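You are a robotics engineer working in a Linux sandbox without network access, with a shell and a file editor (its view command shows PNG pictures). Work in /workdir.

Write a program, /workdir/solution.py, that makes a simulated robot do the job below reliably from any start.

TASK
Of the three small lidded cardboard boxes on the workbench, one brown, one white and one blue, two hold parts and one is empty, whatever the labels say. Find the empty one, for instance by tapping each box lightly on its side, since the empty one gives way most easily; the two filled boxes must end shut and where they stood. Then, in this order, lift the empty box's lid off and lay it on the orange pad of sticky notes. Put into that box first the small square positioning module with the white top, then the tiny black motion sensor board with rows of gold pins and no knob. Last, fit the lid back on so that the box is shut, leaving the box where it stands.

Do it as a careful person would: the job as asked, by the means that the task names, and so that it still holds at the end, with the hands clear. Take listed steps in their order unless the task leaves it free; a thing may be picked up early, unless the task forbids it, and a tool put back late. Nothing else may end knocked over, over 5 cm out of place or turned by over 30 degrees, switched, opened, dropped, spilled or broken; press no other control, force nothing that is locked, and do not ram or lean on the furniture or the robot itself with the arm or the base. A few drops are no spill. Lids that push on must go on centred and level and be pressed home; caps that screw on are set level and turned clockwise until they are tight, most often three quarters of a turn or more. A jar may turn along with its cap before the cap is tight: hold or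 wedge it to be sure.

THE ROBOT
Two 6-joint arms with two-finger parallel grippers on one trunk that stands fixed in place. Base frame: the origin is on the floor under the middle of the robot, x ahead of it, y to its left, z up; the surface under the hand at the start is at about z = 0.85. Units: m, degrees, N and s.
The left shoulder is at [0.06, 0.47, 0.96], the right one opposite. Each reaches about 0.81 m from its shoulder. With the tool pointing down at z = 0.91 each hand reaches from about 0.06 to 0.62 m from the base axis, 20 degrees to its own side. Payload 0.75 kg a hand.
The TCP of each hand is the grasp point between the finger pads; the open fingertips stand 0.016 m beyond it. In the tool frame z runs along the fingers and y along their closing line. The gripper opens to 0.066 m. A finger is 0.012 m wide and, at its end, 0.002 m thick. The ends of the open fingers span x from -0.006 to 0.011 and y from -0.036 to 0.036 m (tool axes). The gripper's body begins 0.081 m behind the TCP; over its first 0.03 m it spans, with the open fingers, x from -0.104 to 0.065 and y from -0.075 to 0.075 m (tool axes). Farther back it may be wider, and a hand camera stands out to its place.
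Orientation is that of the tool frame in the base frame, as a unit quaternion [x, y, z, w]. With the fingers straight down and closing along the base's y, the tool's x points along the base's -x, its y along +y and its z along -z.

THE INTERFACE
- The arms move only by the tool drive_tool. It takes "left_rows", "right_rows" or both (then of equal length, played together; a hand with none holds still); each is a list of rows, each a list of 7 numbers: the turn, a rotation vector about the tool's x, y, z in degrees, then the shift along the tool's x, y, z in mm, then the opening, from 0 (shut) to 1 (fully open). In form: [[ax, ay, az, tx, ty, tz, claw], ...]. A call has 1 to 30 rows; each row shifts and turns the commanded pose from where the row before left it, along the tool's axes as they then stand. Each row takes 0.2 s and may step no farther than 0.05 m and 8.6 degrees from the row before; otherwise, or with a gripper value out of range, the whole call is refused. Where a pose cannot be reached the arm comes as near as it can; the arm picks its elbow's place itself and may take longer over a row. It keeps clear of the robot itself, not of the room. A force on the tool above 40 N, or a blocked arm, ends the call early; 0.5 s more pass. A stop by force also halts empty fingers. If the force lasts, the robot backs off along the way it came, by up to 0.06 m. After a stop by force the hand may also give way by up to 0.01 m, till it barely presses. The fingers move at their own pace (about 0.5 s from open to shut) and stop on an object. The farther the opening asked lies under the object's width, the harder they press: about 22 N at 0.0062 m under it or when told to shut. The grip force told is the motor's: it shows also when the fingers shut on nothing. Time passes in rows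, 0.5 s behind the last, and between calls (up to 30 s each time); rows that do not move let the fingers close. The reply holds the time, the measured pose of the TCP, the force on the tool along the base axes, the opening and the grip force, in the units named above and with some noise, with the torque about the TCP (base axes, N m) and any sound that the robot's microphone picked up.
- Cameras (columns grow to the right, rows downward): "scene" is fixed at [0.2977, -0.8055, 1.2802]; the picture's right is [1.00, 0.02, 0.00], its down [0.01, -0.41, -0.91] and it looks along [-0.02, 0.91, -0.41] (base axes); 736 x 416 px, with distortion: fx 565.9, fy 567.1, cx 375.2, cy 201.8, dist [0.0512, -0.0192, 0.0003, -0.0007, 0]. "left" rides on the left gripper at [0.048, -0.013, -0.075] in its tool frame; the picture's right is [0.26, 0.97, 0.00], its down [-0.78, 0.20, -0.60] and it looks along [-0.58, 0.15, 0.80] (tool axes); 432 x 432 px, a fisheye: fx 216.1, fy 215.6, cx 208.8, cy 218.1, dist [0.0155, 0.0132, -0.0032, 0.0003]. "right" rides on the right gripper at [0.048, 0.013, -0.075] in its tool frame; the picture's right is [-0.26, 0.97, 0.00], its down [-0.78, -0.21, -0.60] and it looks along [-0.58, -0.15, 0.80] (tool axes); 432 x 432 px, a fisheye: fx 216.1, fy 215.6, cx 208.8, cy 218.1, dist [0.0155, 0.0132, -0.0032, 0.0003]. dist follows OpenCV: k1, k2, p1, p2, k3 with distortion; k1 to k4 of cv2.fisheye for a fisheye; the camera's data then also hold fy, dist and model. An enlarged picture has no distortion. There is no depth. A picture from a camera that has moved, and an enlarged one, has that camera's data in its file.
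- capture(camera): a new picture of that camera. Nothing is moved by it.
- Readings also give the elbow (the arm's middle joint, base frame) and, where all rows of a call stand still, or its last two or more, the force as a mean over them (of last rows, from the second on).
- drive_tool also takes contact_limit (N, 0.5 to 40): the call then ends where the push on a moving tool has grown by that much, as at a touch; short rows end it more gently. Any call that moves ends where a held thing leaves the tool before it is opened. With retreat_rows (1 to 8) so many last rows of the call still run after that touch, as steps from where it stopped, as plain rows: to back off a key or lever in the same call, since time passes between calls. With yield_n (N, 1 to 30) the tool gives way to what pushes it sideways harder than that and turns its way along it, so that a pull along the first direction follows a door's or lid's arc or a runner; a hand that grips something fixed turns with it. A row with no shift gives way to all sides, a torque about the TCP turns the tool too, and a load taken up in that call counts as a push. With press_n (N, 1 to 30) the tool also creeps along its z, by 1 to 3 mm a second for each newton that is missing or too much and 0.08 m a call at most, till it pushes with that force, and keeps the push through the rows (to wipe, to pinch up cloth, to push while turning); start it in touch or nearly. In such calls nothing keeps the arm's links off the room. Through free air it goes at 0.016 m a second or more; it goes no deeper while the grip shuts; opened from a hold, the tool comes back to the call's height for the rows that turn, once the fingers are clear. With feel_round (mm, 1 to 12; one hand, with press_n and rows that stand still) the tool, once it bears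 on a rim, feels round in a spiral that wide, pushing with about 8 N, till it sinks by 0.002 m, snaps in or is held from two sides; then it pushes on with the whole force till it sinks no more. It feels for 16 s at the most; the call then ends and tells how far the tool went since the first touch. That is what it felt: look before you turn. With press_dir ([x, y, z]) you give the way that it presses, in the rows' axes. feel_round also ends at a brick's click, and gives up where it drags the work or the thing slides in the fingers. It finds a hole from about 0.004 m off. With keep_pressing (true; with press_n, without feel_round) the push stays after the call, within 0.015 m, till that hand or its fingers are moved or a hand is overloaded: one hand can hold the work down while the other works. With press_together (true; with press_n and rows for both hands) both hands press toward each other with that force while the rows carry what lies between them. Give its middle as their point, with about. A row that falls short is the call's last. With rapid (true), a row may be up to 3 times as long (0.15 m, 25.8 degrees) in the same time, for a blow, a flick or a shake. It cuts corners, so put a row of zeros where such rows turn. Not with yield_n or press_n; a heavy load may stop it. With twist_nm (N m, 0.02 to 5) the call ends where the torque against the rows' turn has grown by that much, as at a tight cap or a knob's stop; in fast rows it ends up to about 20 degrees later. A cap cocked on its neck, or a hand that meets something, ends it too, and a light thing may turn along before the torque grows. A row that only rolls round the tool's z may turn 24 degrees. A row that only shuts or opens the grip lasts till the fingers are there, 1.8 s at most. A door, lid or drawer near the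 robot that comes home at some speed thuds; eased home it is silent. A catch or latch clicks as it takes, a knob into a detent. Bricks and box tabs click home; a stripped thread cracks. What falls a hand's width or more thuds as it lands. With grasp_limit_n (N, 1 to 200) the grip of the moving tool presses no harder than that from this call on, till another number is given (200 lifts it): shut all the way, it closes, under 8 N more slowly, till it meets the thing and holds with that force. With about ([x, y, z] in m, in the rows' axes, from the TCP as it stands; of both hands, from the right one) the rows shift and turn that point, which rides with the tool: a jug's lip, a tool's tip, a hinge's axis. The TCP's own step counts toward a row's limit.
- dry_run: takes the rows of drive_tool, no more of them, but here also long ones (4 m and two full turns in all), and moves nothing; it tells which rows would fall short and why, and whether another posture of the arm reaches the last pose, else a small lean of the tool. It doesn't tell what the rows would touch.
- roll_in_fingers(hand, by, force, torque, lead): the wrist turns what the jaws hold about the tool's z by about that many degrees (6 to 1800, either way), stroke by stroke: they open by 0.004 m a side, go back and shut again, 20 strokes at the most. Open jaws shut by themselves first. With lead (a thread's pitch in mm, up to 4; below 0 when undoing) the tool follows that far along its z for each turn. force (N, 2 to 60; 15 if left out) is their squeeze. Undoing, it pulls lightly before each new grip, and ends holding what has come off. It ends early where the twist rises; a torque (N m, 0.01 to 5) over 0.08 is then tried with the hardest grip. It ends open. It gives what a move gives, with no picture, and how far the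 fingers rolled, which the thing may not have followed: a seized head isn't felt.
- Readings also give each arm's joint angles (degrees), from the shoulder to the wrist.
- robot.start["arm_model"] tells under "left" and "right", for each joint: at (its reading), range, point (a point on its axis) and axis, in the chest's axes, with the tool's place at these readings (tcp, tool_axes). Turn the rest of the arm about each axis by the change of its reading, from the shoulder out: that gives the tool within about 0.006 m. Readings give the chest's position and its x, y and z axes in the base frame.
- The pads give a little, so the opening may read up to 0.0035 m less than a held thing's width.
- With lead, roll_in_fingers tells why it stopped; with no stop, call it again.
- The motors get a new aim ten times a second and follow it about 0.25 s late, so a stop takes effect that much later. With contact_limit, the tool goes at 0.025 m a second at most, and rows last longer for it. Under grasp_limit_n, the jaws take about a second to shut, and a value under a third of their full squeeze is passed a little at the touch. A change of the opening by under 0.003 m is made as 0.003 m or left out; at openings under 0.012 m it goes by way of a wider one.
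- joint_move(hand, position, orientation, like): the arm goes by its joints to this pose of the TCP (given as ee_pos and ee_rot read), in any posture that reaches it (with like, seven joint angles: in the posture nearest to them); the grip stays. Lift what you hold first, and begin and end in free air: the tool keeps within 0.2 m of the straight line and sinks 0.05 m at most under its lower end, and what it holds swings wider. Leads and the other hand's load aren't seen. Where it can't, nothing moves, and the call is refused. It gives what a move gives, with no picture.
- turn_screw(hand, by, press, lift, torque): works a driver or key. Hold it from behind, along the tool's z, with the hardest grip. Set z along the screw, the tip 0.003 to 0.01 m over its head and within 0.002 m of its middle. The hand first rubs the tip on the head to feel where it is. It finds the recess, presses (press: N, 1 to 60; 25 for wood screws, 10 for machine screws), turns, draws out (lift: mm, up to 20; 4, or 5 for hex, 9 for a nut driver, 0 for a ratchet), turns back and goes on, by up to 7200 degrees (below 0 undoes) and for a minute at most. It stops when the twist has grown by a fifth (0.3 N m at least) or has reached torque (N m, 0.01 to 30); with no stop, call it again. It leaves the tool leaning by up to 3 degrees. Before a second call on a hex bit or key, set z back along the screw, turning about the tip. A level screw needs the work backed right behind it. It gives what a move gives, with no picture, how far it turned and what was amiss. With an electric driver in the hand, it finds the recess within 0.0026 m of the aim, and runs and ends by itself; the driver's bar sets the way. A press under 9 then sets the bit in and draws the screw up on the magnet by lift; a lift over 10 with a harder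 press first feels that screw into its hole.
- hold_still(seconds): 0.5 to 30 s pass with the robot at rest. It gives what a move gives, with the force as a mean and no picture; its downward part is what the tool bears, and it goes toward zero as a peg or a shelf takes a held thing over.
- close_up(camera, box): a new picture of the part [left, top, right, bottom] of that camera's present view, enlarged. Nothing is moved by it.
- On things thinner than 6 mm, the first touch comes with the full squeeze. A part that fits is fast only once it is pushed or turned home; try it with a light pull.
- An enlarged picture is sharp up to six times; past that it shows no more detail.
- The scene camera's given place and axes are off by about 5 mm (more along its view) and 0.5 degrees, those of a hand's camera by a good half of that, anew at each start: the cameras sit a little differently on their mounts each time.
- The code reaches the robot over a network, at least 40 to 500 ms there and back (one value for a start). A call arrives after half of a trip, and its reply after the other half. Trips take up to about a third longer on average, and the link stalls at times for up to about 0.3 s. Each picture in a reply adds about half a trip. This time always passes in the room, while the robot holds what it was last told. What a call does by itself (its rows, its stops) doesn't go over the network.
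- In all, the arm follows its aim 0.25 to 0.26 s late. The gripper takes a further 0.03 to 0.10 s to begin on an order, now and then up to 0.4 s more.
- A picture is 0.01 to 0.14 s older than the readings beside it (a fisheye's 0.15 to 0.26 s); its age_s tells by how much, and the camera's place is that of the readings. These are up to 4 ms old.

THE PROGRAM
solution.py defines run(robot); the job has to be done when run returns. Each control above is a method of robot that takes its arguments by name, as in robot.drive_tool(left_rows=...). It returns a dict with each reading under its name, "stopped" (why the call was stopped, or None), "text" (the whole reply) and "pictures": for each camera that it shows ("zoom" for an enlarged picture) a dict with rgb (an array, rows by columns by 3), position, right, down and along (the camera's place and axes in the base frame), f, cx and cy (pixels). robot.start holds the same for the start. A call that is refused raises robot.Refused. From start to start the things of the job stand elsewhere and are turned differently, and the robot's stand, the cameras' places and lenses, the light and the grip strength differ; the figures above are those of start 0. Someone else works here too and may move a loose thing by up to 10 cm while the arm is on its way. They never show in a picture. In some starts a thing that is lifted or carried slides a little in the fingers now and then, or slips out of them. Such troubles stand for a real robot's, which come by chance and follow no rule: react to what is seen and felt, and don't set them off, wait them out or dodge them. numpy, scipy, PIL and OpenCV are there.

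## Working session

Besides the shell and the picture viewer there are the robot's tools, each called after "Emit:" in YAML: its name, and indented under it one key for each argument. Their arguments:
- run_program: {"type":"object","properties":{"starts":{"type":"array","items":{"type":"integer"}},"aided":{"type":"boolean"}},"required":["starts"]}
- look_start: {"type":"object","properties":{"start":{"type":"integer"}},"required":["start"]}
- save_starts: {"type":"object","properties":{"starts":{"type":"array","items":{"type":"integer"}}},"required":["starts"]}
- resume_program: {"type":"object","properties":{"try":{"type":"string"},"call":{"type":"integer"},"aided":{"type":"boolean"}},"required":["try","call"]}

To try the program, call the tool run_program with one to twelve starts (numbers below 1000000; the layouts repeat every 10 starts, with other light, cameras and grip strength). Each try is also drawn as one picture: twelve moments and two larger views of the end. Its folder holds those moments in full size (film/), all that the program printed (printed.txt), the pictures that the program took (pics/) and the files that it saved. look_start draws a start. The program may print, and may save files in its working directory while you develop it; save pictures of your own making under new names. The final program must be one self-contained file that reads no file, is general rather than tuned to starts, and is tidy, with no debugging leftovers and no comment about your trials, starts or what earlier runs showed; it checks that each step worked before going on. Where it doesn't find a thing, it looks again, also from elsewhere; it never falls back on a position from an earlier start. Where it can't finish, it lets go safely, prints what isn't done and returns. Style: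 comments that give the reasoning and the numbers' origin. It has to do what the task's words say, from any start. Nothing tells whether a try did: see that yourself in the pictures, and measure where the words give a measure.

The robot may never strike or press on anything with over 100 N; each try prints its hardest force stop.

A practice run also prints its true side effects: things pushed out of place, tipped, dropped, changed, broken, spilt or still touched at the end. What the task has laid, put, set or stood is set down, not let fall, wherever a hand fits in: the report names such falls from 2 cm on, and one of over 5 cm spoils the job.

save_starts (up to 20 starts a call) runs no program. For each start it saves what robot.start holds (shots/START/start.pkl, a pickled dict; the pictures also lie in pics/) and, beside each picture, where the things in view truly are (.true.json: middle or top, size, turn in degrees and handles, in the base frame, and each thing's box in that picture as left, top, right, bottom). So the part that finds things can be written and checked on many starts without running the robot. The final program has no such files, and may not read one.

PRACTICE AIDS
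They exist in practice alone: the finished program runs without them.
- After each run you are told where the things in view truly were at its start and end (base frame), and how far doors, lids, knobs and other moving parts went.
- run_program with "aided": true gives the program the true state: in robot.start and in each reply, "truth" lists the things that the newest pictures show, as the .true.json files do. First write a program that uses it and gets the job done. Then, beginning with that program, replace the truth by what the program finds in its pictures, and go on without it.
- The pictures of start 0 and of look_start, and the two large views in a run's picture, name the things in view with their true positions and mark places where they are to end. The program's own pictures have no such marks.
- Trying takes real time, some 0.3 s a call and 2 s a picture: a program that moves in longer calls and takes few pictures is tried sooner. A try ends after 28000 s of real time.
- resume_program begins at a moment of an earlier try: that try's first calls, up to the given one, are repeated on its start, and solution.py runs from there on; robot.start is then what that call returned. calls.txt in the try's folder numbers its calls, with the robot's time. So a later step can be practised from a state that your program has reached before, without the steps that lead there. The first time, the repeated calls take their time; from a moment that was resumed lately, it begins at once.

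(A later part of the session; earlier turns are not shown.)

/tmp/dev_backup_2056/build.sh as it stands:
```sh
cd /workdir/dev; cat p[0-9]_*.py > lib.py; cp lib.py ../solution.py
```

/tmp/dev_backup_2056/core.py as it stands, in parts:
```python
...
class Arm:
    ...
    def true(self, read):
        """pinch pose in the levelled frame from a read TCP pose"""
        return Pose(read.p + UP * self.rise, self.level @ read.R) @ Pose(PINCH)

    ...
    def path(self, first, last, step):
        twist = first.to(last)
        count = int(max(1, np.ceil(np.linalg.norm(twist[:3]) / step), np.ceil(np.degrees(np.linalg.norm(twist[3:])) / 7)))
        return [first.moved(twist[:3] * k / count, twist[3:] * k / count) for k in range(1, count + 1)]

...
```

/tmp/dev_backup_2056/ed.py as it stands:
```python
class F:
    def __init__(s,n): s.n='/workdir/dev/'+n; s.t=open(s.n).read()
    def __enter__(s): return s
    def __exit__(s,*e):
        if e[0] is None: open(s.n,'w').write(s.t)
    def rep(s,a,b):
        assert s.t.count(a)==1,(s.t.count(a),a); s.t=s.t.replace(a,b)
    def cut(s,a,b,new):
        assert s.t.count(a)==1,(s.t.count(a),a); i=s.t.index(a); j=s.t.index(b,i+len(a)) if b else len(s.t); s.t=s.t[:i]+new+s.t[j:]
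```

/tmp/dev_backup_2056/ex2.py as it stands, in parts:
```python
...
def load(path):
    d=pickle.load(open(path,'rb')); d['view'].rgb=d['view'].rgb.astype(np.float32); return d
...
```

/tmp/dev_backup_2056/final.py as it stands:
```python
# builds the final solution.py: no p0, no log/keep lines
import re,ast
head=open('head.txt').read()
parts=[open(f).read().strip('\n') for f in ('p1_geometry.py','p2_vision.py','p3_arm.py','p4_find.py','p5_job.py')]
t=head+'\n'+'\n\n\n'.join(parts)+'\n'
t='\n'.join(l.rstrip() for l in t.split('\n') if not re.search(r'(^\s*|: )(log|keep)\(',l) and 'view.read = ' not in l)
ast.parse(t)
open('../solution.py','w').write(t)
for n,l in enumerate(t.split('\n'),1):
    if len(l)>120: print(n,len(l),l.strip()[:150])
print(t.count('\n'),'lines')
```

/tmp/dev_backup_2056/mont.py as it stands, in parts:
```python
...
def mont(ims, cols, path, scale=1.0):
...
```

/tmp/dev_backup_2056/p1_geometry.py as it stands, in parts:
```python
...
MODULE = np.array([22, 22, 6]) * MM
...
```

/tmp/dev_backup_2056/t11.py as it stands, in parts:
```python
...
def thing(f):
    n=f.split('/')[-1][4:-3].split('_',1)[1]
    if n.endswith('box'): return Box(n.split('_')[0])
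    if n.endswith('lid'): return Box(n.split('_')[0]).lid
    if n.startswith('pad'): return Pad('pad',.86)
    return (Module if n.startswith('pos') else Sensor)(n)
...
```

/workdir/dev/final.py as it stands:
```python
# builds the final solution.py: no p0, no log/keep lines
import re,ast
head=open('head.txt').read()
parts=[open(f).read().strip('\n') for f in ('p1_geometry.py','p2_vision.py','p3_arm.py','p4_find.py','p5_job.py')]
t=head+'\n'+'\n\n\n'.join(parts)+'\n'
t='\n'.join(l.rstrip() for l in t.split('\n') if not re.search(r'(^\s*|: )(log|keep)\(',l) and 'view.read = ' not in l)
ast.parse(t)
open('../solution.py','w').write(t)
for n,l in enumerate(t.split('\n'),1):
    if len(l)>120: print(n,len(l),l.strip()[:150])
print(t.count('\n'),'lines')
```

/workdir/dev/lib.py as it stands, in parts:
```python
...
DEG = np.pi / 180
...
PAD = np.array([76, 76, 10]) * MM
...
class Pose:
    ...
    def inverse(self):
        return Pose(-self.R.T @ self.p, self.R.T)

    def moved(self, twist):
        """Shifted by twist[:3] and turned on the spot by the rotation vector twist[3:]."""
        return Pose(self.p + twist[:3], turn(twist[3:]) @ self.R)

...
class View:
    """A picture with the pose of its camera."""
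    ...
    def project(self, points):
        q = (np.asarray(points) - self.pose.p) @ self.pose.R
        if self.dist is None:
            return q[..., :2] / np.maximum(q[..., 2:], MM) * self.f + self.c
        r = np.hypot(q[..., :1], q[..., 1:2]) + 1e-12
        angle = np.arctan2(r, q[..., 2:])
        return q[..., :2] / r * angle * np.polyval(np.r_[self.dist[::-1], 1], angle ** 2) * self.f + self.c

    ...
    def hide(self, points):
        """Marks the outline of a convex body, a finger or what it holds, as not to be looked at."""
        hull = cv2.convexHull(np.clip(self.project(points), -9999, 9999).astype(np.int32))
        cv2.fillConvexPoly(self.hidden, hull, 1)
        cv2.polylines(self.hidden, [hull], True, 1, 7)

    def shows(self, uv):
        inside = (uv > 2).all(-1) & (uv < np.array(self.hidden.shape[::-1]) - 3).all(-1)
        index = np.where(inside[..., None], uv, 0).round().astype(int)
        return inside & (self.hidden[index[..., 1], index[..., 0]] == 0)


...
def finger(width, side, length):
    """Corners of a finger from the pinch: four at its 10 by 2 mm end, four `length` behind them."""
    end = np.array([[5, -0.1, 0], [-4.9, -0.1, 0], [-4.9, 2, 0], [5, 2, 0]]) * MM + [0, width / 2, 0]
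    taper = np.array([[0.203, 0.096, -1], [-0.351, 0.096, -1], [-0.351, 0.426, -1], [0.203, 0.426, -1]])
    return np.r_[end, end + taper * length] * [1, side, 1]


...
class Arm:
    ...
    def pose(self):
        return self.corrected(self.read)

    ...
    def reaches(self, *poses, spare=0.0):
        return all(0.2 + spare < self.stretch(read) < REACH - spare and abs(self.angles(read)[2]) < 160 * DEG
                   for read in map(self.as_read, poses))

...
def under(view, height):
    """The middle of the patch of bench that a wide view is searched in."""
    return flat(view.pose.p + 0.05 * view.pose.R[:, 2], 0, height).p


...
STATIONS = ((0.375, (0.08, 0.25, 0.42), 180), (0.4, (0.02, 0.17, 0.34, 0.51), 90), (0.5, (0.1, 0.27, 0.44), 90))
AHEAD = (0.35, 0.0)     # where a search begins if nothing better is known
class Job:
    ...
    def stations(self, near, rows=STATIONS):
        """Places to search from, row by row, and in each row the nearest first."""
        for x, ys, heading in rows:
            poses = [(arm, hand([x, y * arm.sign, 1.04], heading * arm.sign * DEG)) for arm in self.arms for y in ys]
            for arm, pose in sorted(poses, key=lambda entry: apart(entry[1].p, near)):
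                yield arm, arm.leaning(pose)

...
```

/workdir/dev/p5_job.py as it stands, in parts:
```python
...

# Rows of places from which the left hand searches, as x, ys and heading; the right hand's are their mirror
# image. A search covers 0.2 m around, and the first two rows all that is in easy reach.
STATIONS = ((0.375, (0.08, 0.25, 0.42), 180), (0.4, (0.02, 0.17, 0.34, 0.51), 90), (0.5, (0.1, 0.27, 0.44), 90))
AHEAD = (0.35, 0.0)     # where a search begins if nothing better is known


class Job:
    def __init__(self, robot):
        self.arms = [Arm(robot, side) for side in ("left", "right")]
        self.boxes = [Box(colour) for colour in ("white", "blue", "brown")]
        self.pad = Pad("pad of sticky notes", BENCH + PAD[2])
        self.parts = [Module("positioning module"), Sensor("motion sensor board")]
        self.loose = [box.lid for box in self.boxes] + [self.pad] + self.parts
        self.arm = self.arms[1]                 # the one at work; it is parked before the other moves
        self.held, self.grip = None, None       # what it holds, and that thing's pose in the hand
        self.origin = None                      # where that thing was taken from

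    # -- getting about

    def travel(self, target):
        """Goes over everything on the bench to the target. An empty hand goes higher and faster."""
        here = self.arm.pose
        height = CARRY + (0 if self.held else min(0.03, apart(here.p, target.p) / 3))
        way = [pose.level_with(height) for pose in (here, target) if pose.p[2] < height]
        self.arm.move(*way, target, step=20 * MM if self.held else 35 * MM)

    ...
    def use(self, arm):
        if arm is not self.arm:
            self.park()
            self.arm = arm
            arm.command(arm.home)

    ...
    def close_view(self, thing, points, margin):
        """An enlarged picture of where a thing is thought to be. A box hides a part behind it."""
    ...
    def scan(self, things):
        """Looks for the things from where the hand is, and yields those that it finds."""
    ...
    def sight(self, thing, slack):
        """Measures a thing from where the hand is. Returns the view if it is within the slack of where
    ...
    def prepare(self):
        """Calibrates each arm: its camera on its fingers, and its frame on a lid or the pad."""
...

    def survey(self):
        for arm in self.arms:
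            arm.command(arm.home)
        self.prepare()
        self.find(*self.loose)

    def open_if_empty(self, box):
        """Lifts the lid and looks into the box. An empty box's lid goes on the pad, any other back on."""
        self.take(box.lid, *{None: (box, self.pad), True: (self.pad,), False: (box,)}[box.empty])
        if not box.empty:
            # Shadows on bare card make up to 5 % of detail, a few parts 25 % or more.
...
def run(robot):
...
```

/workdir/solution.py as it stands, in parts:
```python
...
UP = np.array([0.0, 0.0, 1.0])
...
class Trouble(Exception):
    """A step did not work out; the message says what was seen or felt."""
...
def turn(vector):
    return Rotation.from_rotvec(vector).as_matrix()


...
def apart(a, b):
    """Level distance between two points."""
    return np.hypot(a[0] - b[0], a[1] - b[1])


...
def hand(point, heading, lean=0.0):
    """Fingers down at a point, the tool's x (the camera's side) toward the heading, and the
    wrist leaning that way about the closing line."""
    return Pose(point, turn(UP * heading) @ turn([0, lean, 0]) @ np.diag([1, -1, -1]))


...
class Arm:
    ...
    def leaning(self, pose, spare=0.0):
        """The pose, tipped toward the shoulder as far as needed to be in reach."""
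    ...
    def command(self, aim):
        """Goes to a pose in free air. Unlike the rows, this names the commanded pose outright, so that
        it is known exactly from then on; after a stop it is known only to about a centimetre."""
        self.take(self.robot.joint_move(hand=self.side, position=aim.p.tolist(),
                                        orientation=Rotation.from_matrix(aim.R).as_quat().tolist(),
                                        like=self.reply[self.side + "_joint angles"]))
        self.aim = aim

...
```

View /workdir/dev/m1.png

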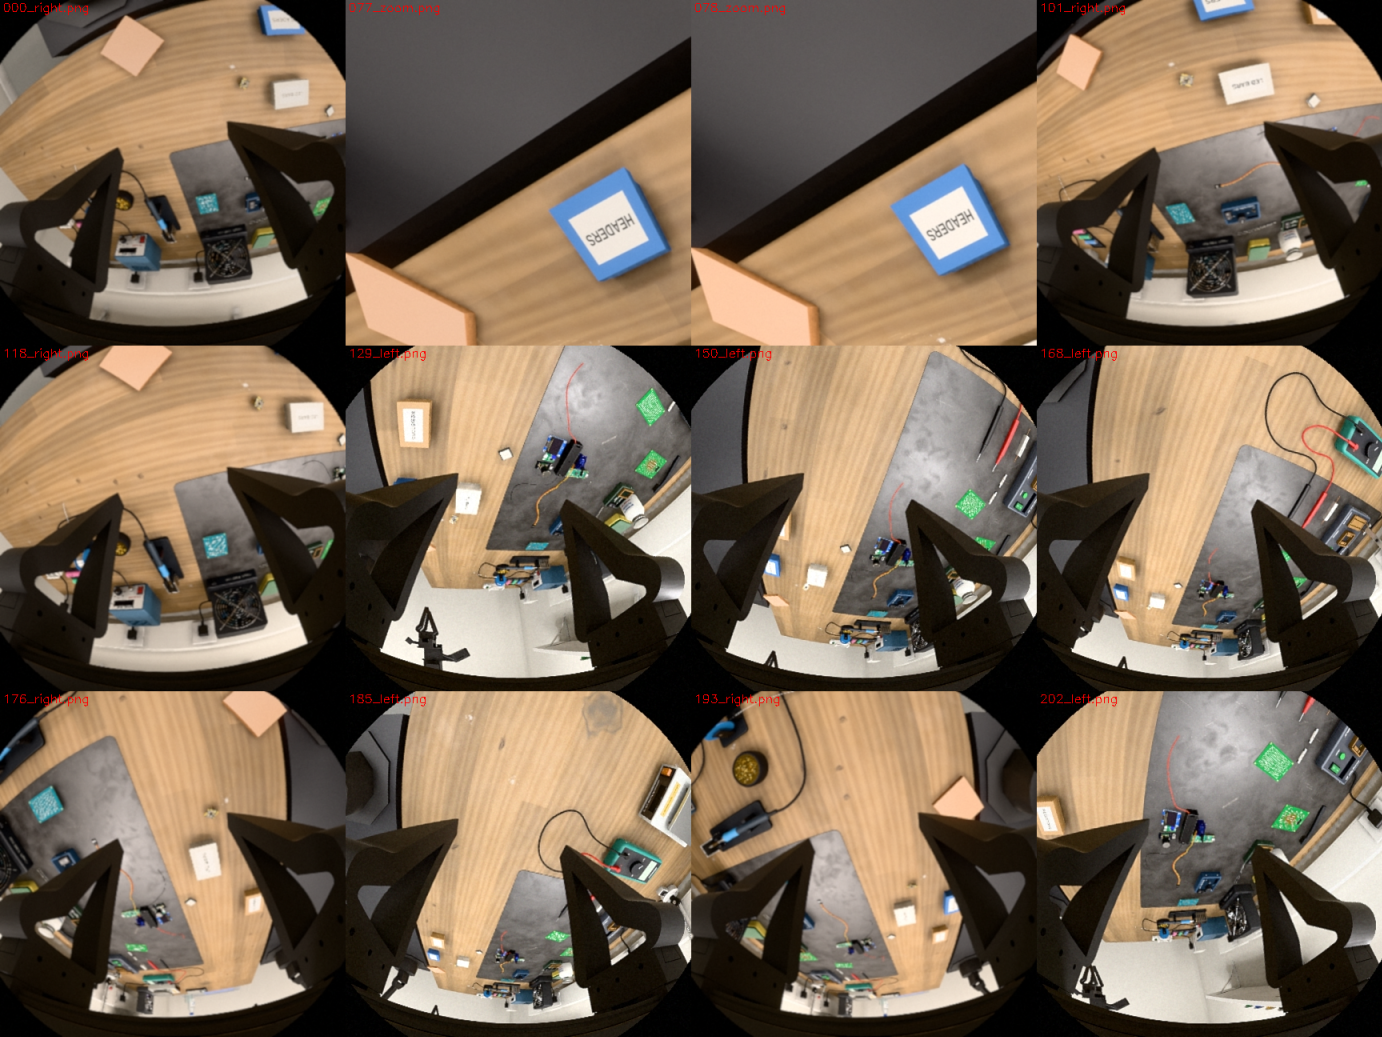

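```bash
cd /workdir/dev && cat > t44.py <<'EOF'
# coverage of the search stations
import sys,glob,pickle; sys.path.insert(0,'/workdir/dev')
from lib import *
class R: pass
def arms(n):
    r=R(); r.start=pickle.load(open(f'/workdir/shots/{n}/start.pkl','rb')); return r
XS=np.arange(.21,.56,.02); YS=np.arange(-.62,.63,.02)
G=np.stack(np.meshgrid(XS,YS,indexing='ij'),-1).reshape(-1,2)
def cover(arm,pose,size,z,err,radius=.2):
    cam=(pose@arm.camera).moved(np.r_[0,0,0,err])
    v=View(arm.lens,cam)
    for side in (-1,1): v.hide(cam((arm.camera.inverse())(finger(.066,side,.05))))
    P=np.c_[G,np.full(len(G),z)]
    r=np.hypot(*size[:2])/2
    ring=np.array([[np.cos(a),np.sin(a),0] for a in np.arange(12)*np.pi/6])*r*.9
    return v.shows(v.project(P[:,None]+ring)).all(1)&(np.linalg.norm(G-under(v,z)[:2],axis=1)<radius-.015)
def show(c):
    for x,row in zip(XS[::-1],c.reshape(len(XS),-1)[::-1]): print(f'{x:.2f}',''.join(str(min(9,int(k))) if k else '.' for k in row[::-1]))
    print('     '+''.join('|' if round(y*100)%10==0 else ' ' for y in YS[::-1]))
def worst(job,rows,size,z,n=25,seed=0,sig=3):
    rng=np.random.default_rng(seed); out=[]
    for k in range(n):
        err={a.side:rng.normal(0,sig,3)*DEG for a in job.arms}
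        out.append(sum(cover(a,p,size,z,p.R@err[a.side]).astype(int) for a,p in job.stations(AHEAD,rows)))
    return np.array(out)
if __name__=='__main__':
    job=Job(arms(109))
    for rows in (STATIONS[:1],STATIONS):
        w=worst(job,rows,PAD,.86); print(rows); show(np.percentile(w,10,axis=0))
    for a,p in job.stations(AHEAD): print(a.side,p.p,round(p.tilt/DEG),a.reaches(p))
EOF
python3 t44.py; grep -h "sticky notes middle" -o /dev/null; python3 - <<'EOF'
import json,glob
for n in range(10):
    for f in glob.glob(f'/workdir/shots/{n}/pics/*scene*.true.json')[:1]:
        t=json.load(open(f)); t=t if isinstance(t,list) else t.get('things',t)
        print(n,[(x['name'][:6],x.get('middle',x.get('top'))[:2]) for x in t if x['name'] in('sticky notes','positioning module','motion sensor board','box lid')])
EOF
```

```text
((0.375, (0.08, 0.25, 0.42), 180),)
0.55 ...............................................................
0.53 ........111.....111......111.......111......111.....111........
0.51 ........111.....111......111.......111......111.....111........
0.49 ........11.......11......010.......111......110.....011........
0.47 ........11.......10.......1........111......110......11........
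0.45 ........11.......10......01........111......110......11........
0.43 ........110......11......111.......111......110.....111........
0.41 ........111.....0110.....11210...012211...01211....01111.......
0.39 .......111111...11221...112322111123322110122221111111111......
0.37 ..11111111222222222322222233222222233222222222222222211111111..
0.35 ..11111111222222222222222222222222222222222222222222211111111..
0.33 ..11111111222222222222222222122222222222222221222222211111111..
0.31 ..11111111122221111222221111111111111111122211111122211111111..
0.29 ..11111111111111111111111110.......01111111111111111111111111..
0.27 ...01111....01110.......0.............01111...011111...11111...
0.25 ...............................................................
0.23 ...............................................................
0.21 ...............................................................
      |    |    |    |    |    |    |    |    |    |    |    |    | 
((0.375, (0.08, 0.25, 0.42), 180), (0.4, (0.02, 0.17, 0.34, 0.51), 90), (0.5, (0.1, 0.27, 0.44), 90))
0.55 .11122111222222222221112221123333322122111222222222222111221111
0.53 .11112122332233233322222232233223333232222223432322233221211111
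0.51 .11112123332222233322121232432222333231222223432322233212211111
0.49 011112123332222234322211223332222334321112233432322233212211111
0.47 111112222332222234322211223343222343321112223333222233322111111
0.45 .1111122332222223332221123334332334333111222333222223332211111.
0.43 .1111122333222223332222113444332344433112222433222223332211111.
0.41 .011112223322222333222211234443234443321222344322222333321111..
0.39 ..11122222332322334432212234354344333332323344433323323322111..
0.37 ..22222222333333334433332233344453233223333443333333322222221..
0.35 ..22222222333333333433322223244443222223333433333333322222221..
0.33 ..12222122333332333333322222234443222223333332323334322222221..
0.31 ..12221111233332211233322111223322211122233211222233211122221..
0.29 ..12221111122222111122221111111111101112222111122221111122221..
0.27 ...12211...112211..111111...111111...012221...122221..112221...
0.25 ...11111....11110...11111...11...1....1111....11111....11111...
0.23 ....1111....0111.....1110....0........1110....1111.....1110....
0.21 ...............................................................
      |    |    |    |    |    |    |    |    |    |    |    |    | 
left [0.4 0.1 1. ] 2 True
right [ 0.4 -0.1  1. ] 2 True
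left [0.4 0.2 1. ] 0 True
right [ 0.4 -0.2  1. ] 0 True
left [0.4 0.4 1. ] 0 True
right [ 0.4 -0.4  1. ] 0 True
left [0.4 0.  1. ] 18 True
right [ 0.4 -0.   1. ] 18 True
left [0.4 0.2 1. ] 0 True
right [ 0.4 -0.2  1. ] 0 True
left [0.4 0.3 1. ] 0 True
right [ 0.4 -0.3  1. ] 0 True
left [0.4 0.5 1. ] 0 True
right [ 0.4 -0.5  1. ] 0 True
left [0.5 0.1 1. ] 20 True
right [ 0.5 -0.1  1. ] 20 True
left [0.5 0.3 1. ] 0 True
right [ 0.5 -0.3  1. ] 0 True
left [0.5 0.4 1. ] 0 True
right [ 0.5 -0.4  1. ] 0 TrueTraceback (most recent call last):
  File "<stdin>", line 5, in <module>
TypeError: 'NoneType' object is not subscriptable
```

```bash
cd /workdir/dev && cat > last.py <<'EOF'
# last.py n run... : the last n zooms of each run
import sys,glob,cv2; from mont import mont
n=int(sys.argv[1]); ims=[]
for r in sys.argv[2:]:
    fs=sorted(glob.glob(f'/workdir/runs/{r}/pics/*_zoom.png'),key=lambda f:int(f.split('/')[-1].split('_')[0]))[-n:]
    for f in fs:
        i=cv2.imread(f); s=300/max(i.shape[:2]); i=cv2.resize(i,None,fx=s,fy=s,interpolation=cv2.INTER_AREA)
        cv2.putText(i,r.split('start')[-1]+' '+f.split('/')[-1][:-9],(3,14),0,.5,(0,0,255),1); ims.append(i)
mont(ims,n,'/workdir/dev/m1.png')
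EOF
python3 last.py 4 056_start203 056_start205 056_start207
```

```text
(no output)
```

View /workdir/dev/m1.png

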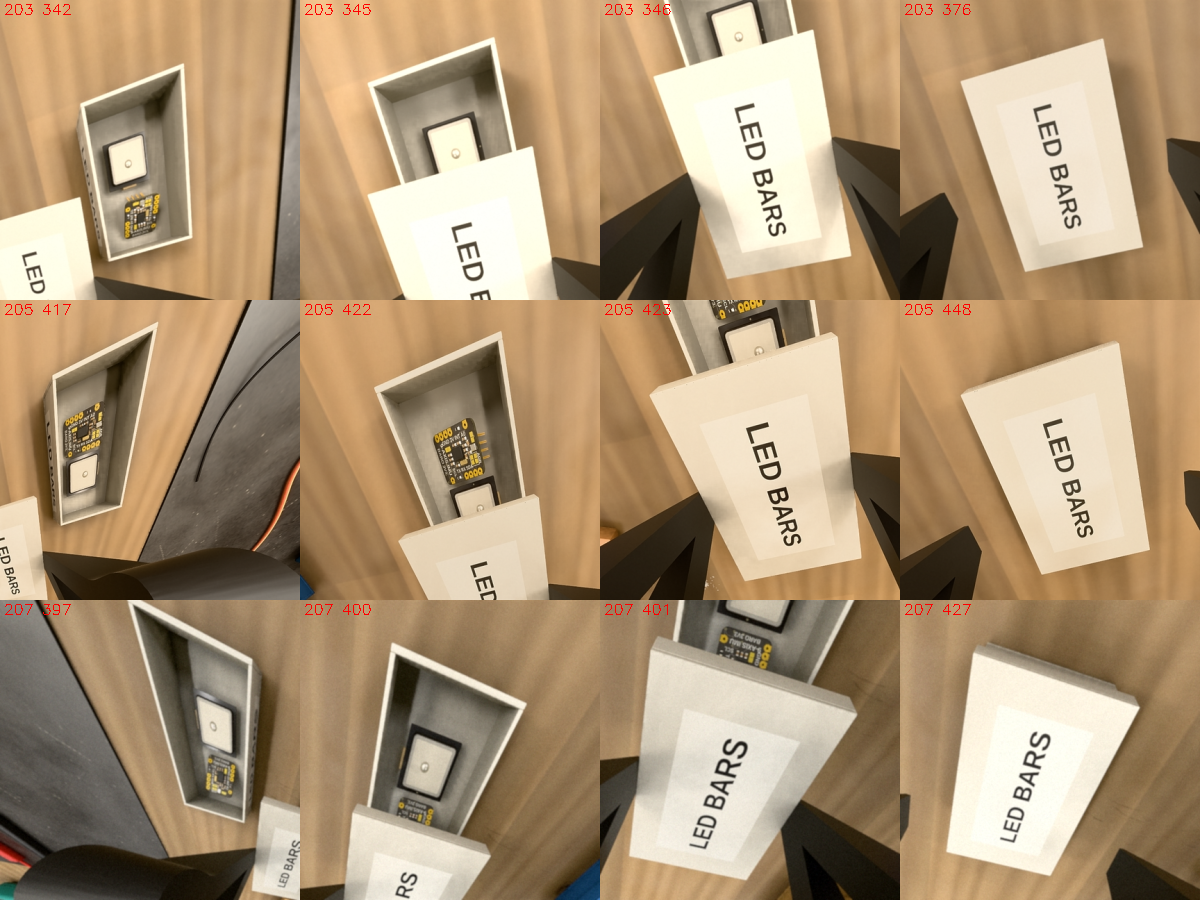

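```bash
cd /workdir/dev && cat > t45.py <<'EOF'
from t44 import *
job=Job(arms(109))
Y=(0.08,0.25,0.42)
for rows in ([(0.375,Y,180),(0.285,Y,180)],[(0.37,Y,180),(0.29,Y,180),(0.45,Y,180),(0.4, (0.02, 0.17, 0.34, 0.51), 90), (0.5, (0.1, 0.27, 0.44), 90)]):
    for size,z in ((PAD,.86),(MODULE,.856))[:1 if len(rows)==2 else 2]:
        w=worst(job,rows,size,z); print(rows,size); show(np.percentile(w,10,axis=0))
print([(a.side[0],round(p.tilt/DEG),a.reaches(p)) for a,p in job.stations(AHEAD,rows)])
EOF
python3 t45.py; grep -n "def stations" -A8 p5_job.py; grep -n "def find" -A14 p5_job.py; grep -n "STATIONS\|AHEAD" p5_job.py
```

```text
[(0.375, (0.08, 0.25, 0.42), 180), (0.285, (0.08, 0.25, 0.42), 180)] [0.1 0.1 0. ]
0.55 ...............................................................
0.53 ........111.....111......111.......111......111.....111........
0.51 ........111.....111......111.......111......111.....111........
0.49 ........11.......11......010.......111......110.....011........
0.47 ........11.......10.......1........111......110......11........
0.45 ........111......110.....011.......111......210.....011........
0.43 .......1221.....121.....1221.......2221....0221.....1221.......
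0.41 .......0121.....1220....012320...013321...01322....01221.......
0.39 .......112211..012331...123322111123432110123322111122211......
0.37 ..11111122222222233322222333222222234322222233222222222111111..
0.35 ..11111122222222233222222333222222234322222333222222222111111..
0.33 ..11111122322222233222222334222222243322222333322222322111111..
0.31 ..11111122222222333422222344322222344332223433332223322211111..
0.29 ..21112222233323333433333333222222233333333433333333322222111..
0.27 ..11222211222333222322222233222222223223333322233333211222221..
0.25 ..11111111222222222222222222222222222222222222222222211111111..
0.23 ..11111111222222221222222211122222211122222211222222211111111..
0.21 ..11111111121111111221111111111111111111111211111112111111111..
      |    |    |    |    |    |    |    |    |    |    |    |    | 
[(0.37, (0.08, 0.25, 0.42), 180), (0.29, (0.08, 0.25, 0.42), 180), (0.45, (0.08, 0.25, 0.42), 180), (0.4, (0.02, 0.17, 0.34, 0.51), 90), (0.5, (0.1, 0.27, 0.44), 90)] [0.1 0.1 0. ]
0.55 .11122112222222223322112222233434433222111223322222223212221111
0.53 .11112123432233234322222223354334444332222224532332234311211111
0.51 .11112123432222244432121233554434454331222234543332244312211111
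0.49 011112123442222245432221235654444557432212345542322244322211111
0.47 111122233443322245553322335665444566543323356554333344432211111
0.45 .1222233455444345675443336776554566776333446765444445553322121.
0.43 .1222234555444446675444346776554565766334445766444446553322221.
0.41 .1222233455444445664444345676554566765434445766444446554322221.
0.39 ..22233444544544556644433555455455445554545666655444544433222..
0.37 ..33234444554445556644434443344453234433334565554444544443322..
0.35 ..23333333454444444533333333244443234333333445554445433443332..
0.33 ..23333333444444445433322344334443254333334444444445433332221..
0.31 ..22232222344443433433323344444444344343434533444444422223222..
0.29 ..23232222344444333444443344433333344334444433344444322233322..
0.27 ..22332221234443322333443233333333333334443322344443212233321..
0.25 ..12222211223333222233333222332223322233332222333332211222221..
0.23 ..11222211223333211223333211112222111223322212233322211222111..
0.21 ..1111111112111111121111111111....011111111111111111111111111..
      |    |    |    |    |    |    |    |    |    |    |    |    | 
[(0.37, (0.08, 0.25, 0.42), 180), (0.29, (0.08, 0.25, 0.42), 180), (0.45, (0.08, 0.25, 0.42), 180), (0.4, (0.02, 0.17, 0.34, 0.51), 90), (0.5, (0.1, 0.27, 0.44), 90)] [0. 0. 0.]
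0.55 112222232333333443332233343335555433343332333334344433333222211
0.53 111222233445433445443333444466665664454333444554344544433222111
0.51 111222454445544655455335654666655666565533555676545544454222211
0.49 112223454455656666565545666766555667666545565677656544554332211
0.47 112233455566665677676545666876556678766545677776566665554332211
0.45 112233455677665677886544588987656789885445688776566776654332211
0.43 112233556677665777886556688998766899886655689887667776655333211
0.41 113334556677776778996666688998878899876667789877777776655433211
0.39 113334555688877778997766678998988899876666899877688886555433311
0.37 113344455577776778887766677988877788766667898777678876555433310
0.35 01234445556777677788776566787666777766666778877777776555544321.
0.33 .1334445556776777778655555676665666765555567777766666555544321.
0.31 .1334444435556666557555554676666665765555556556666555334444331.
0.29 .1333333334555555556555554665666665655555556555555554333333331.
0.27 .1233333334555554455555544554555554554444555544445554333333321.
0.25 .1233333334344444444444444443344433454444444444444434333333321.
0.23 ..22333321233444432433334333233333223344443223444433212333321..
0.21 ..11122111122332222222322222222222222222222212223322111112111..
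      |    |    |    |    |    |    |    |    |    |    |    |    | 
[('l', 2, True), ('r', 2, True), ('l', 0, True), ('r', 0, True), ('l', 0, True), ('r', 0, True), ('l', 0, True), ('r', 0, True), ('l', 0, True), ('r', 0, True), ('l', 0, True), ('r', 0, True), ('l', 14, True), ('r', 14, True), ('l', 0, True), ('r', 0, True), ('l', 0, True), ('r', 0, True), ('l', 18, True), ('r', 18, True), ('l', 0, True), ('r', 0, True), ('l', 0, True), ('r', 0, True), ('l', 0, True), ('r', 0, True), ('l', 20, True), ('r', 20, True), ('l', 0, True), ('r', 0, True), ('l', 0, True), ('r', 0, True)]
46:    def stations(self, near, rows=STATIONS):
47-        """Places to search from, row by row, and in each row the nearest first."""
48-        for x, ys, heading in rows:
49-            poses = [(arm, hand([x, y * arm.sign, 1.04], heading * arm.sign * DEG)) for arm in self.arms for y in ys]
50-            for arm, pose in sorted(poses, key=lambda entry: apart(entry[1].p, near)):
51-                yield arm, arm.leaning(pose)
52-
53-    def close_view(self, thing, points, margin):
54-        """An enlarged picture of where a thing is thought to be. A box hides a part behind it."""
87:    def find(self, *things):
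88-        """Searches for those of the things whose place is not known."""
89-        known = [thing.pose.p for thing in things if thing.lost and thing.pose]
90-        for arm, pose in self.stations(known[0] if known else AHEAD):
91-            lost = [thing for thing in things if thing.lost]
92-            if lost and arm.ready:
93-                self.use(arm)
94-                self.travel(pose)
95-                list(self.scan(lost))
96-        if any(thing.lost for thing in things):
97-            raise Trouble("not found: " + ", ".join(thing.name for thing in things if thing.lost))
98-
99-    def sight(self, thing, slack):
100-        """Measures a thing from where the hand is. Returns the view if it is within the slack of where
101-        it was expected; if not, what was planned no longer holds."""
10:STATIONS = ((0.375, (0.08, 0.25, 0.42), 180), (0.4, (0.02, 0.17, 0.34, 0.51), 90), (0.5, (0.1, 0.27, 0.44), 90))
11:AHEAD = (0.35, 0.0)     # where a search begins if nothing better is known
46:    def stations(self, near, rows=STATIONS):
90:        for arm, pose in self.stations(known[0] if known else AHEAD):
136:            stations = self.stations(AHEAD, STATIONS[:2])
```

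```bash
cd /workdir/dev && sed -n 5,12p p5_job.py && cat > ch.py <<'EOF'
from ed import F
with F('p5_job.py') as f:
    f.cut('''# Rows of places from which''','''AHEAD = ''','''# Rows of places from which the left hand searches, as x, ys and heading; the right hand's are their mirror
# image. Between its fingertips and the picture's edge, a hand has the whole of a thing as large as the pad in
# view over a strip only 10 cm wide. So the first three rows lie 8 cm apart, and cover the bench from its front
# edge on. The last two look from the side, at what a box hides.
STATIONS = [(x, (0.08, 0.25, 0.42), 180) for x in (0.37, 0.29, 0.45)]
STATIONS += [(0.4, (0.02, 0.17, 0.34, 0.51), 90), (0.5, (0.1, 0.27, 0.44), 90)]
''')
    f.rep('''        self.origin = None                      # where that thing was taken from
''','''        self.origin = None                      # where that thing was taken from
        self.misses = 0                         # searches that did not find everything
''')
    f.cut('''    def stations(self, near, rows=STATIONS):''','''    def close_view(''','''    def stations(self, near, rows=STATIONS):
        """Places to search from, row by row, and in each row the nearest first. After a miss they lie
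        3 cm off, each time in a new direction, so that no search repeats another."""
        shift = turn(UP * self.misses * 137 * DEG)[0] * (0.03 if self.misses else 0)
        for x, ys, heading in rows:
            poses = [(arm, hand(shift + [x, y * arm.sign, 1.04], heading * arm.sign * DEG))
                     for arm in self.arms for y in ys]
            for arm, pose in sorted(poses, key=lambda entry: apart(entry[1].p, near)):
                yield arm, arm.leaning(pose)

''')
    f.cut('''    def find(self, *things):''','''    def sight(''','''    def search(self, things):
        """Searches for those of the things whose place is not known. Returns those that it missed."""
        known = [thing.pose.p for thing in things if thing.lost and thing.pose]
        for arm, pose in self.stations(known[0] if known else AHEAD):
            lost = [thing for thing in things if thing.lost]
            if lost and arm.ready:
                self.use(arm)
                self.travel(pose)
                list(self.scan(lost))
        missed = [thing for thing in things if thing.lost]
        self.misses += bool(missed)
        return missed

    def find(self, *things):
        missed = self.search(things)
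        if missed:
            raise Trouble("not found: " + ", ".join(thing.name for thing in missed))

''')
    f.rep('''    def survey(self):
        for arm in self.arms:
            arm.command(arm.home)
        self.prepare()
        self.find(*self.loose)
''','''    def survey(self):
        """Finds everything, so that the fingers can keep clear of it. What is still missing in the end
        is searched for by the step that needs it, if any does."""
        for arm in self.arms:
            arm.command(arm.home)
        for _ in range(3):
            self.prepare()
            if not self.search(self.loose):
                break
''')
EOF
python3 ch.py && sh build.sh && python3 t45.py | tail -1 | cut -c1-80 && python3 final.py && cp ../solution.py final_057.py && python3 - <<'EOF'
import sys; sys.path.insert(0,'/workdir/dev')
from t44 import *
job=Job(arms(109))
for m in range(13):
    job.misses=m
    s=list(job.stations(AHEAD)); print(m,len(s),all(a.reaches(p) for a,p in s),max(round(p.tilt/DEG) for a,p in s),(s[0][1].p*1000).round())
EOF
```

```text
ROOM = 1.5 * MM     # the least that the fingers keep from other things
FAR = 100           # the cost, in degrees of lean, of a place out of reach, which takes a stop on the way

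# Rows of places from which the left hand searches, as x, ys and heading; the right hand's are their mirror
# image. A search covers 0.2 m around, and the first two rows all that is in easy reach.
STATIONS = ((0.375, (0.08, 0.25, 0.42), 180), (0.4, (0.02, 0.17, 0.34, 0.51), 90), (0.5, (0.1, 0.27, 0.44), 90))
AHEAD = (0.35, 0.0)     # where a search begins if nothing better is known

[('l', 2, True), ('r', 2, True), ('l', 0, True), ('r', 0, True), ('l', 0, True),
1477 lines
0 32 True 20 [ 370.   80. 1040.]
1 32 True 20 [ 348.   60. 1040.]
2 32 True 26 [ 372.  -50. 1040.]
3 32 True 28 [ 389.   57. 1040.]
4 32 True 16 [ 340.  -76. 1040.]
5 32 True 28 [ 395.  -63. 1040.]
6 32 True 24 [ 364.   51. 1040.]
7 32 True 22 [ 355.  -54. 1040.]
8 32 True 26 [ 399.   72. 1040.]
9 32 True 18 [ 343.   66. 1040.]
10 32 True 26 [ 380.  -52. 1040.]
11 32 True 26 [ 382.   52. 1040.]
12 32 True 18 [ 343.  -68. 1040.]
```

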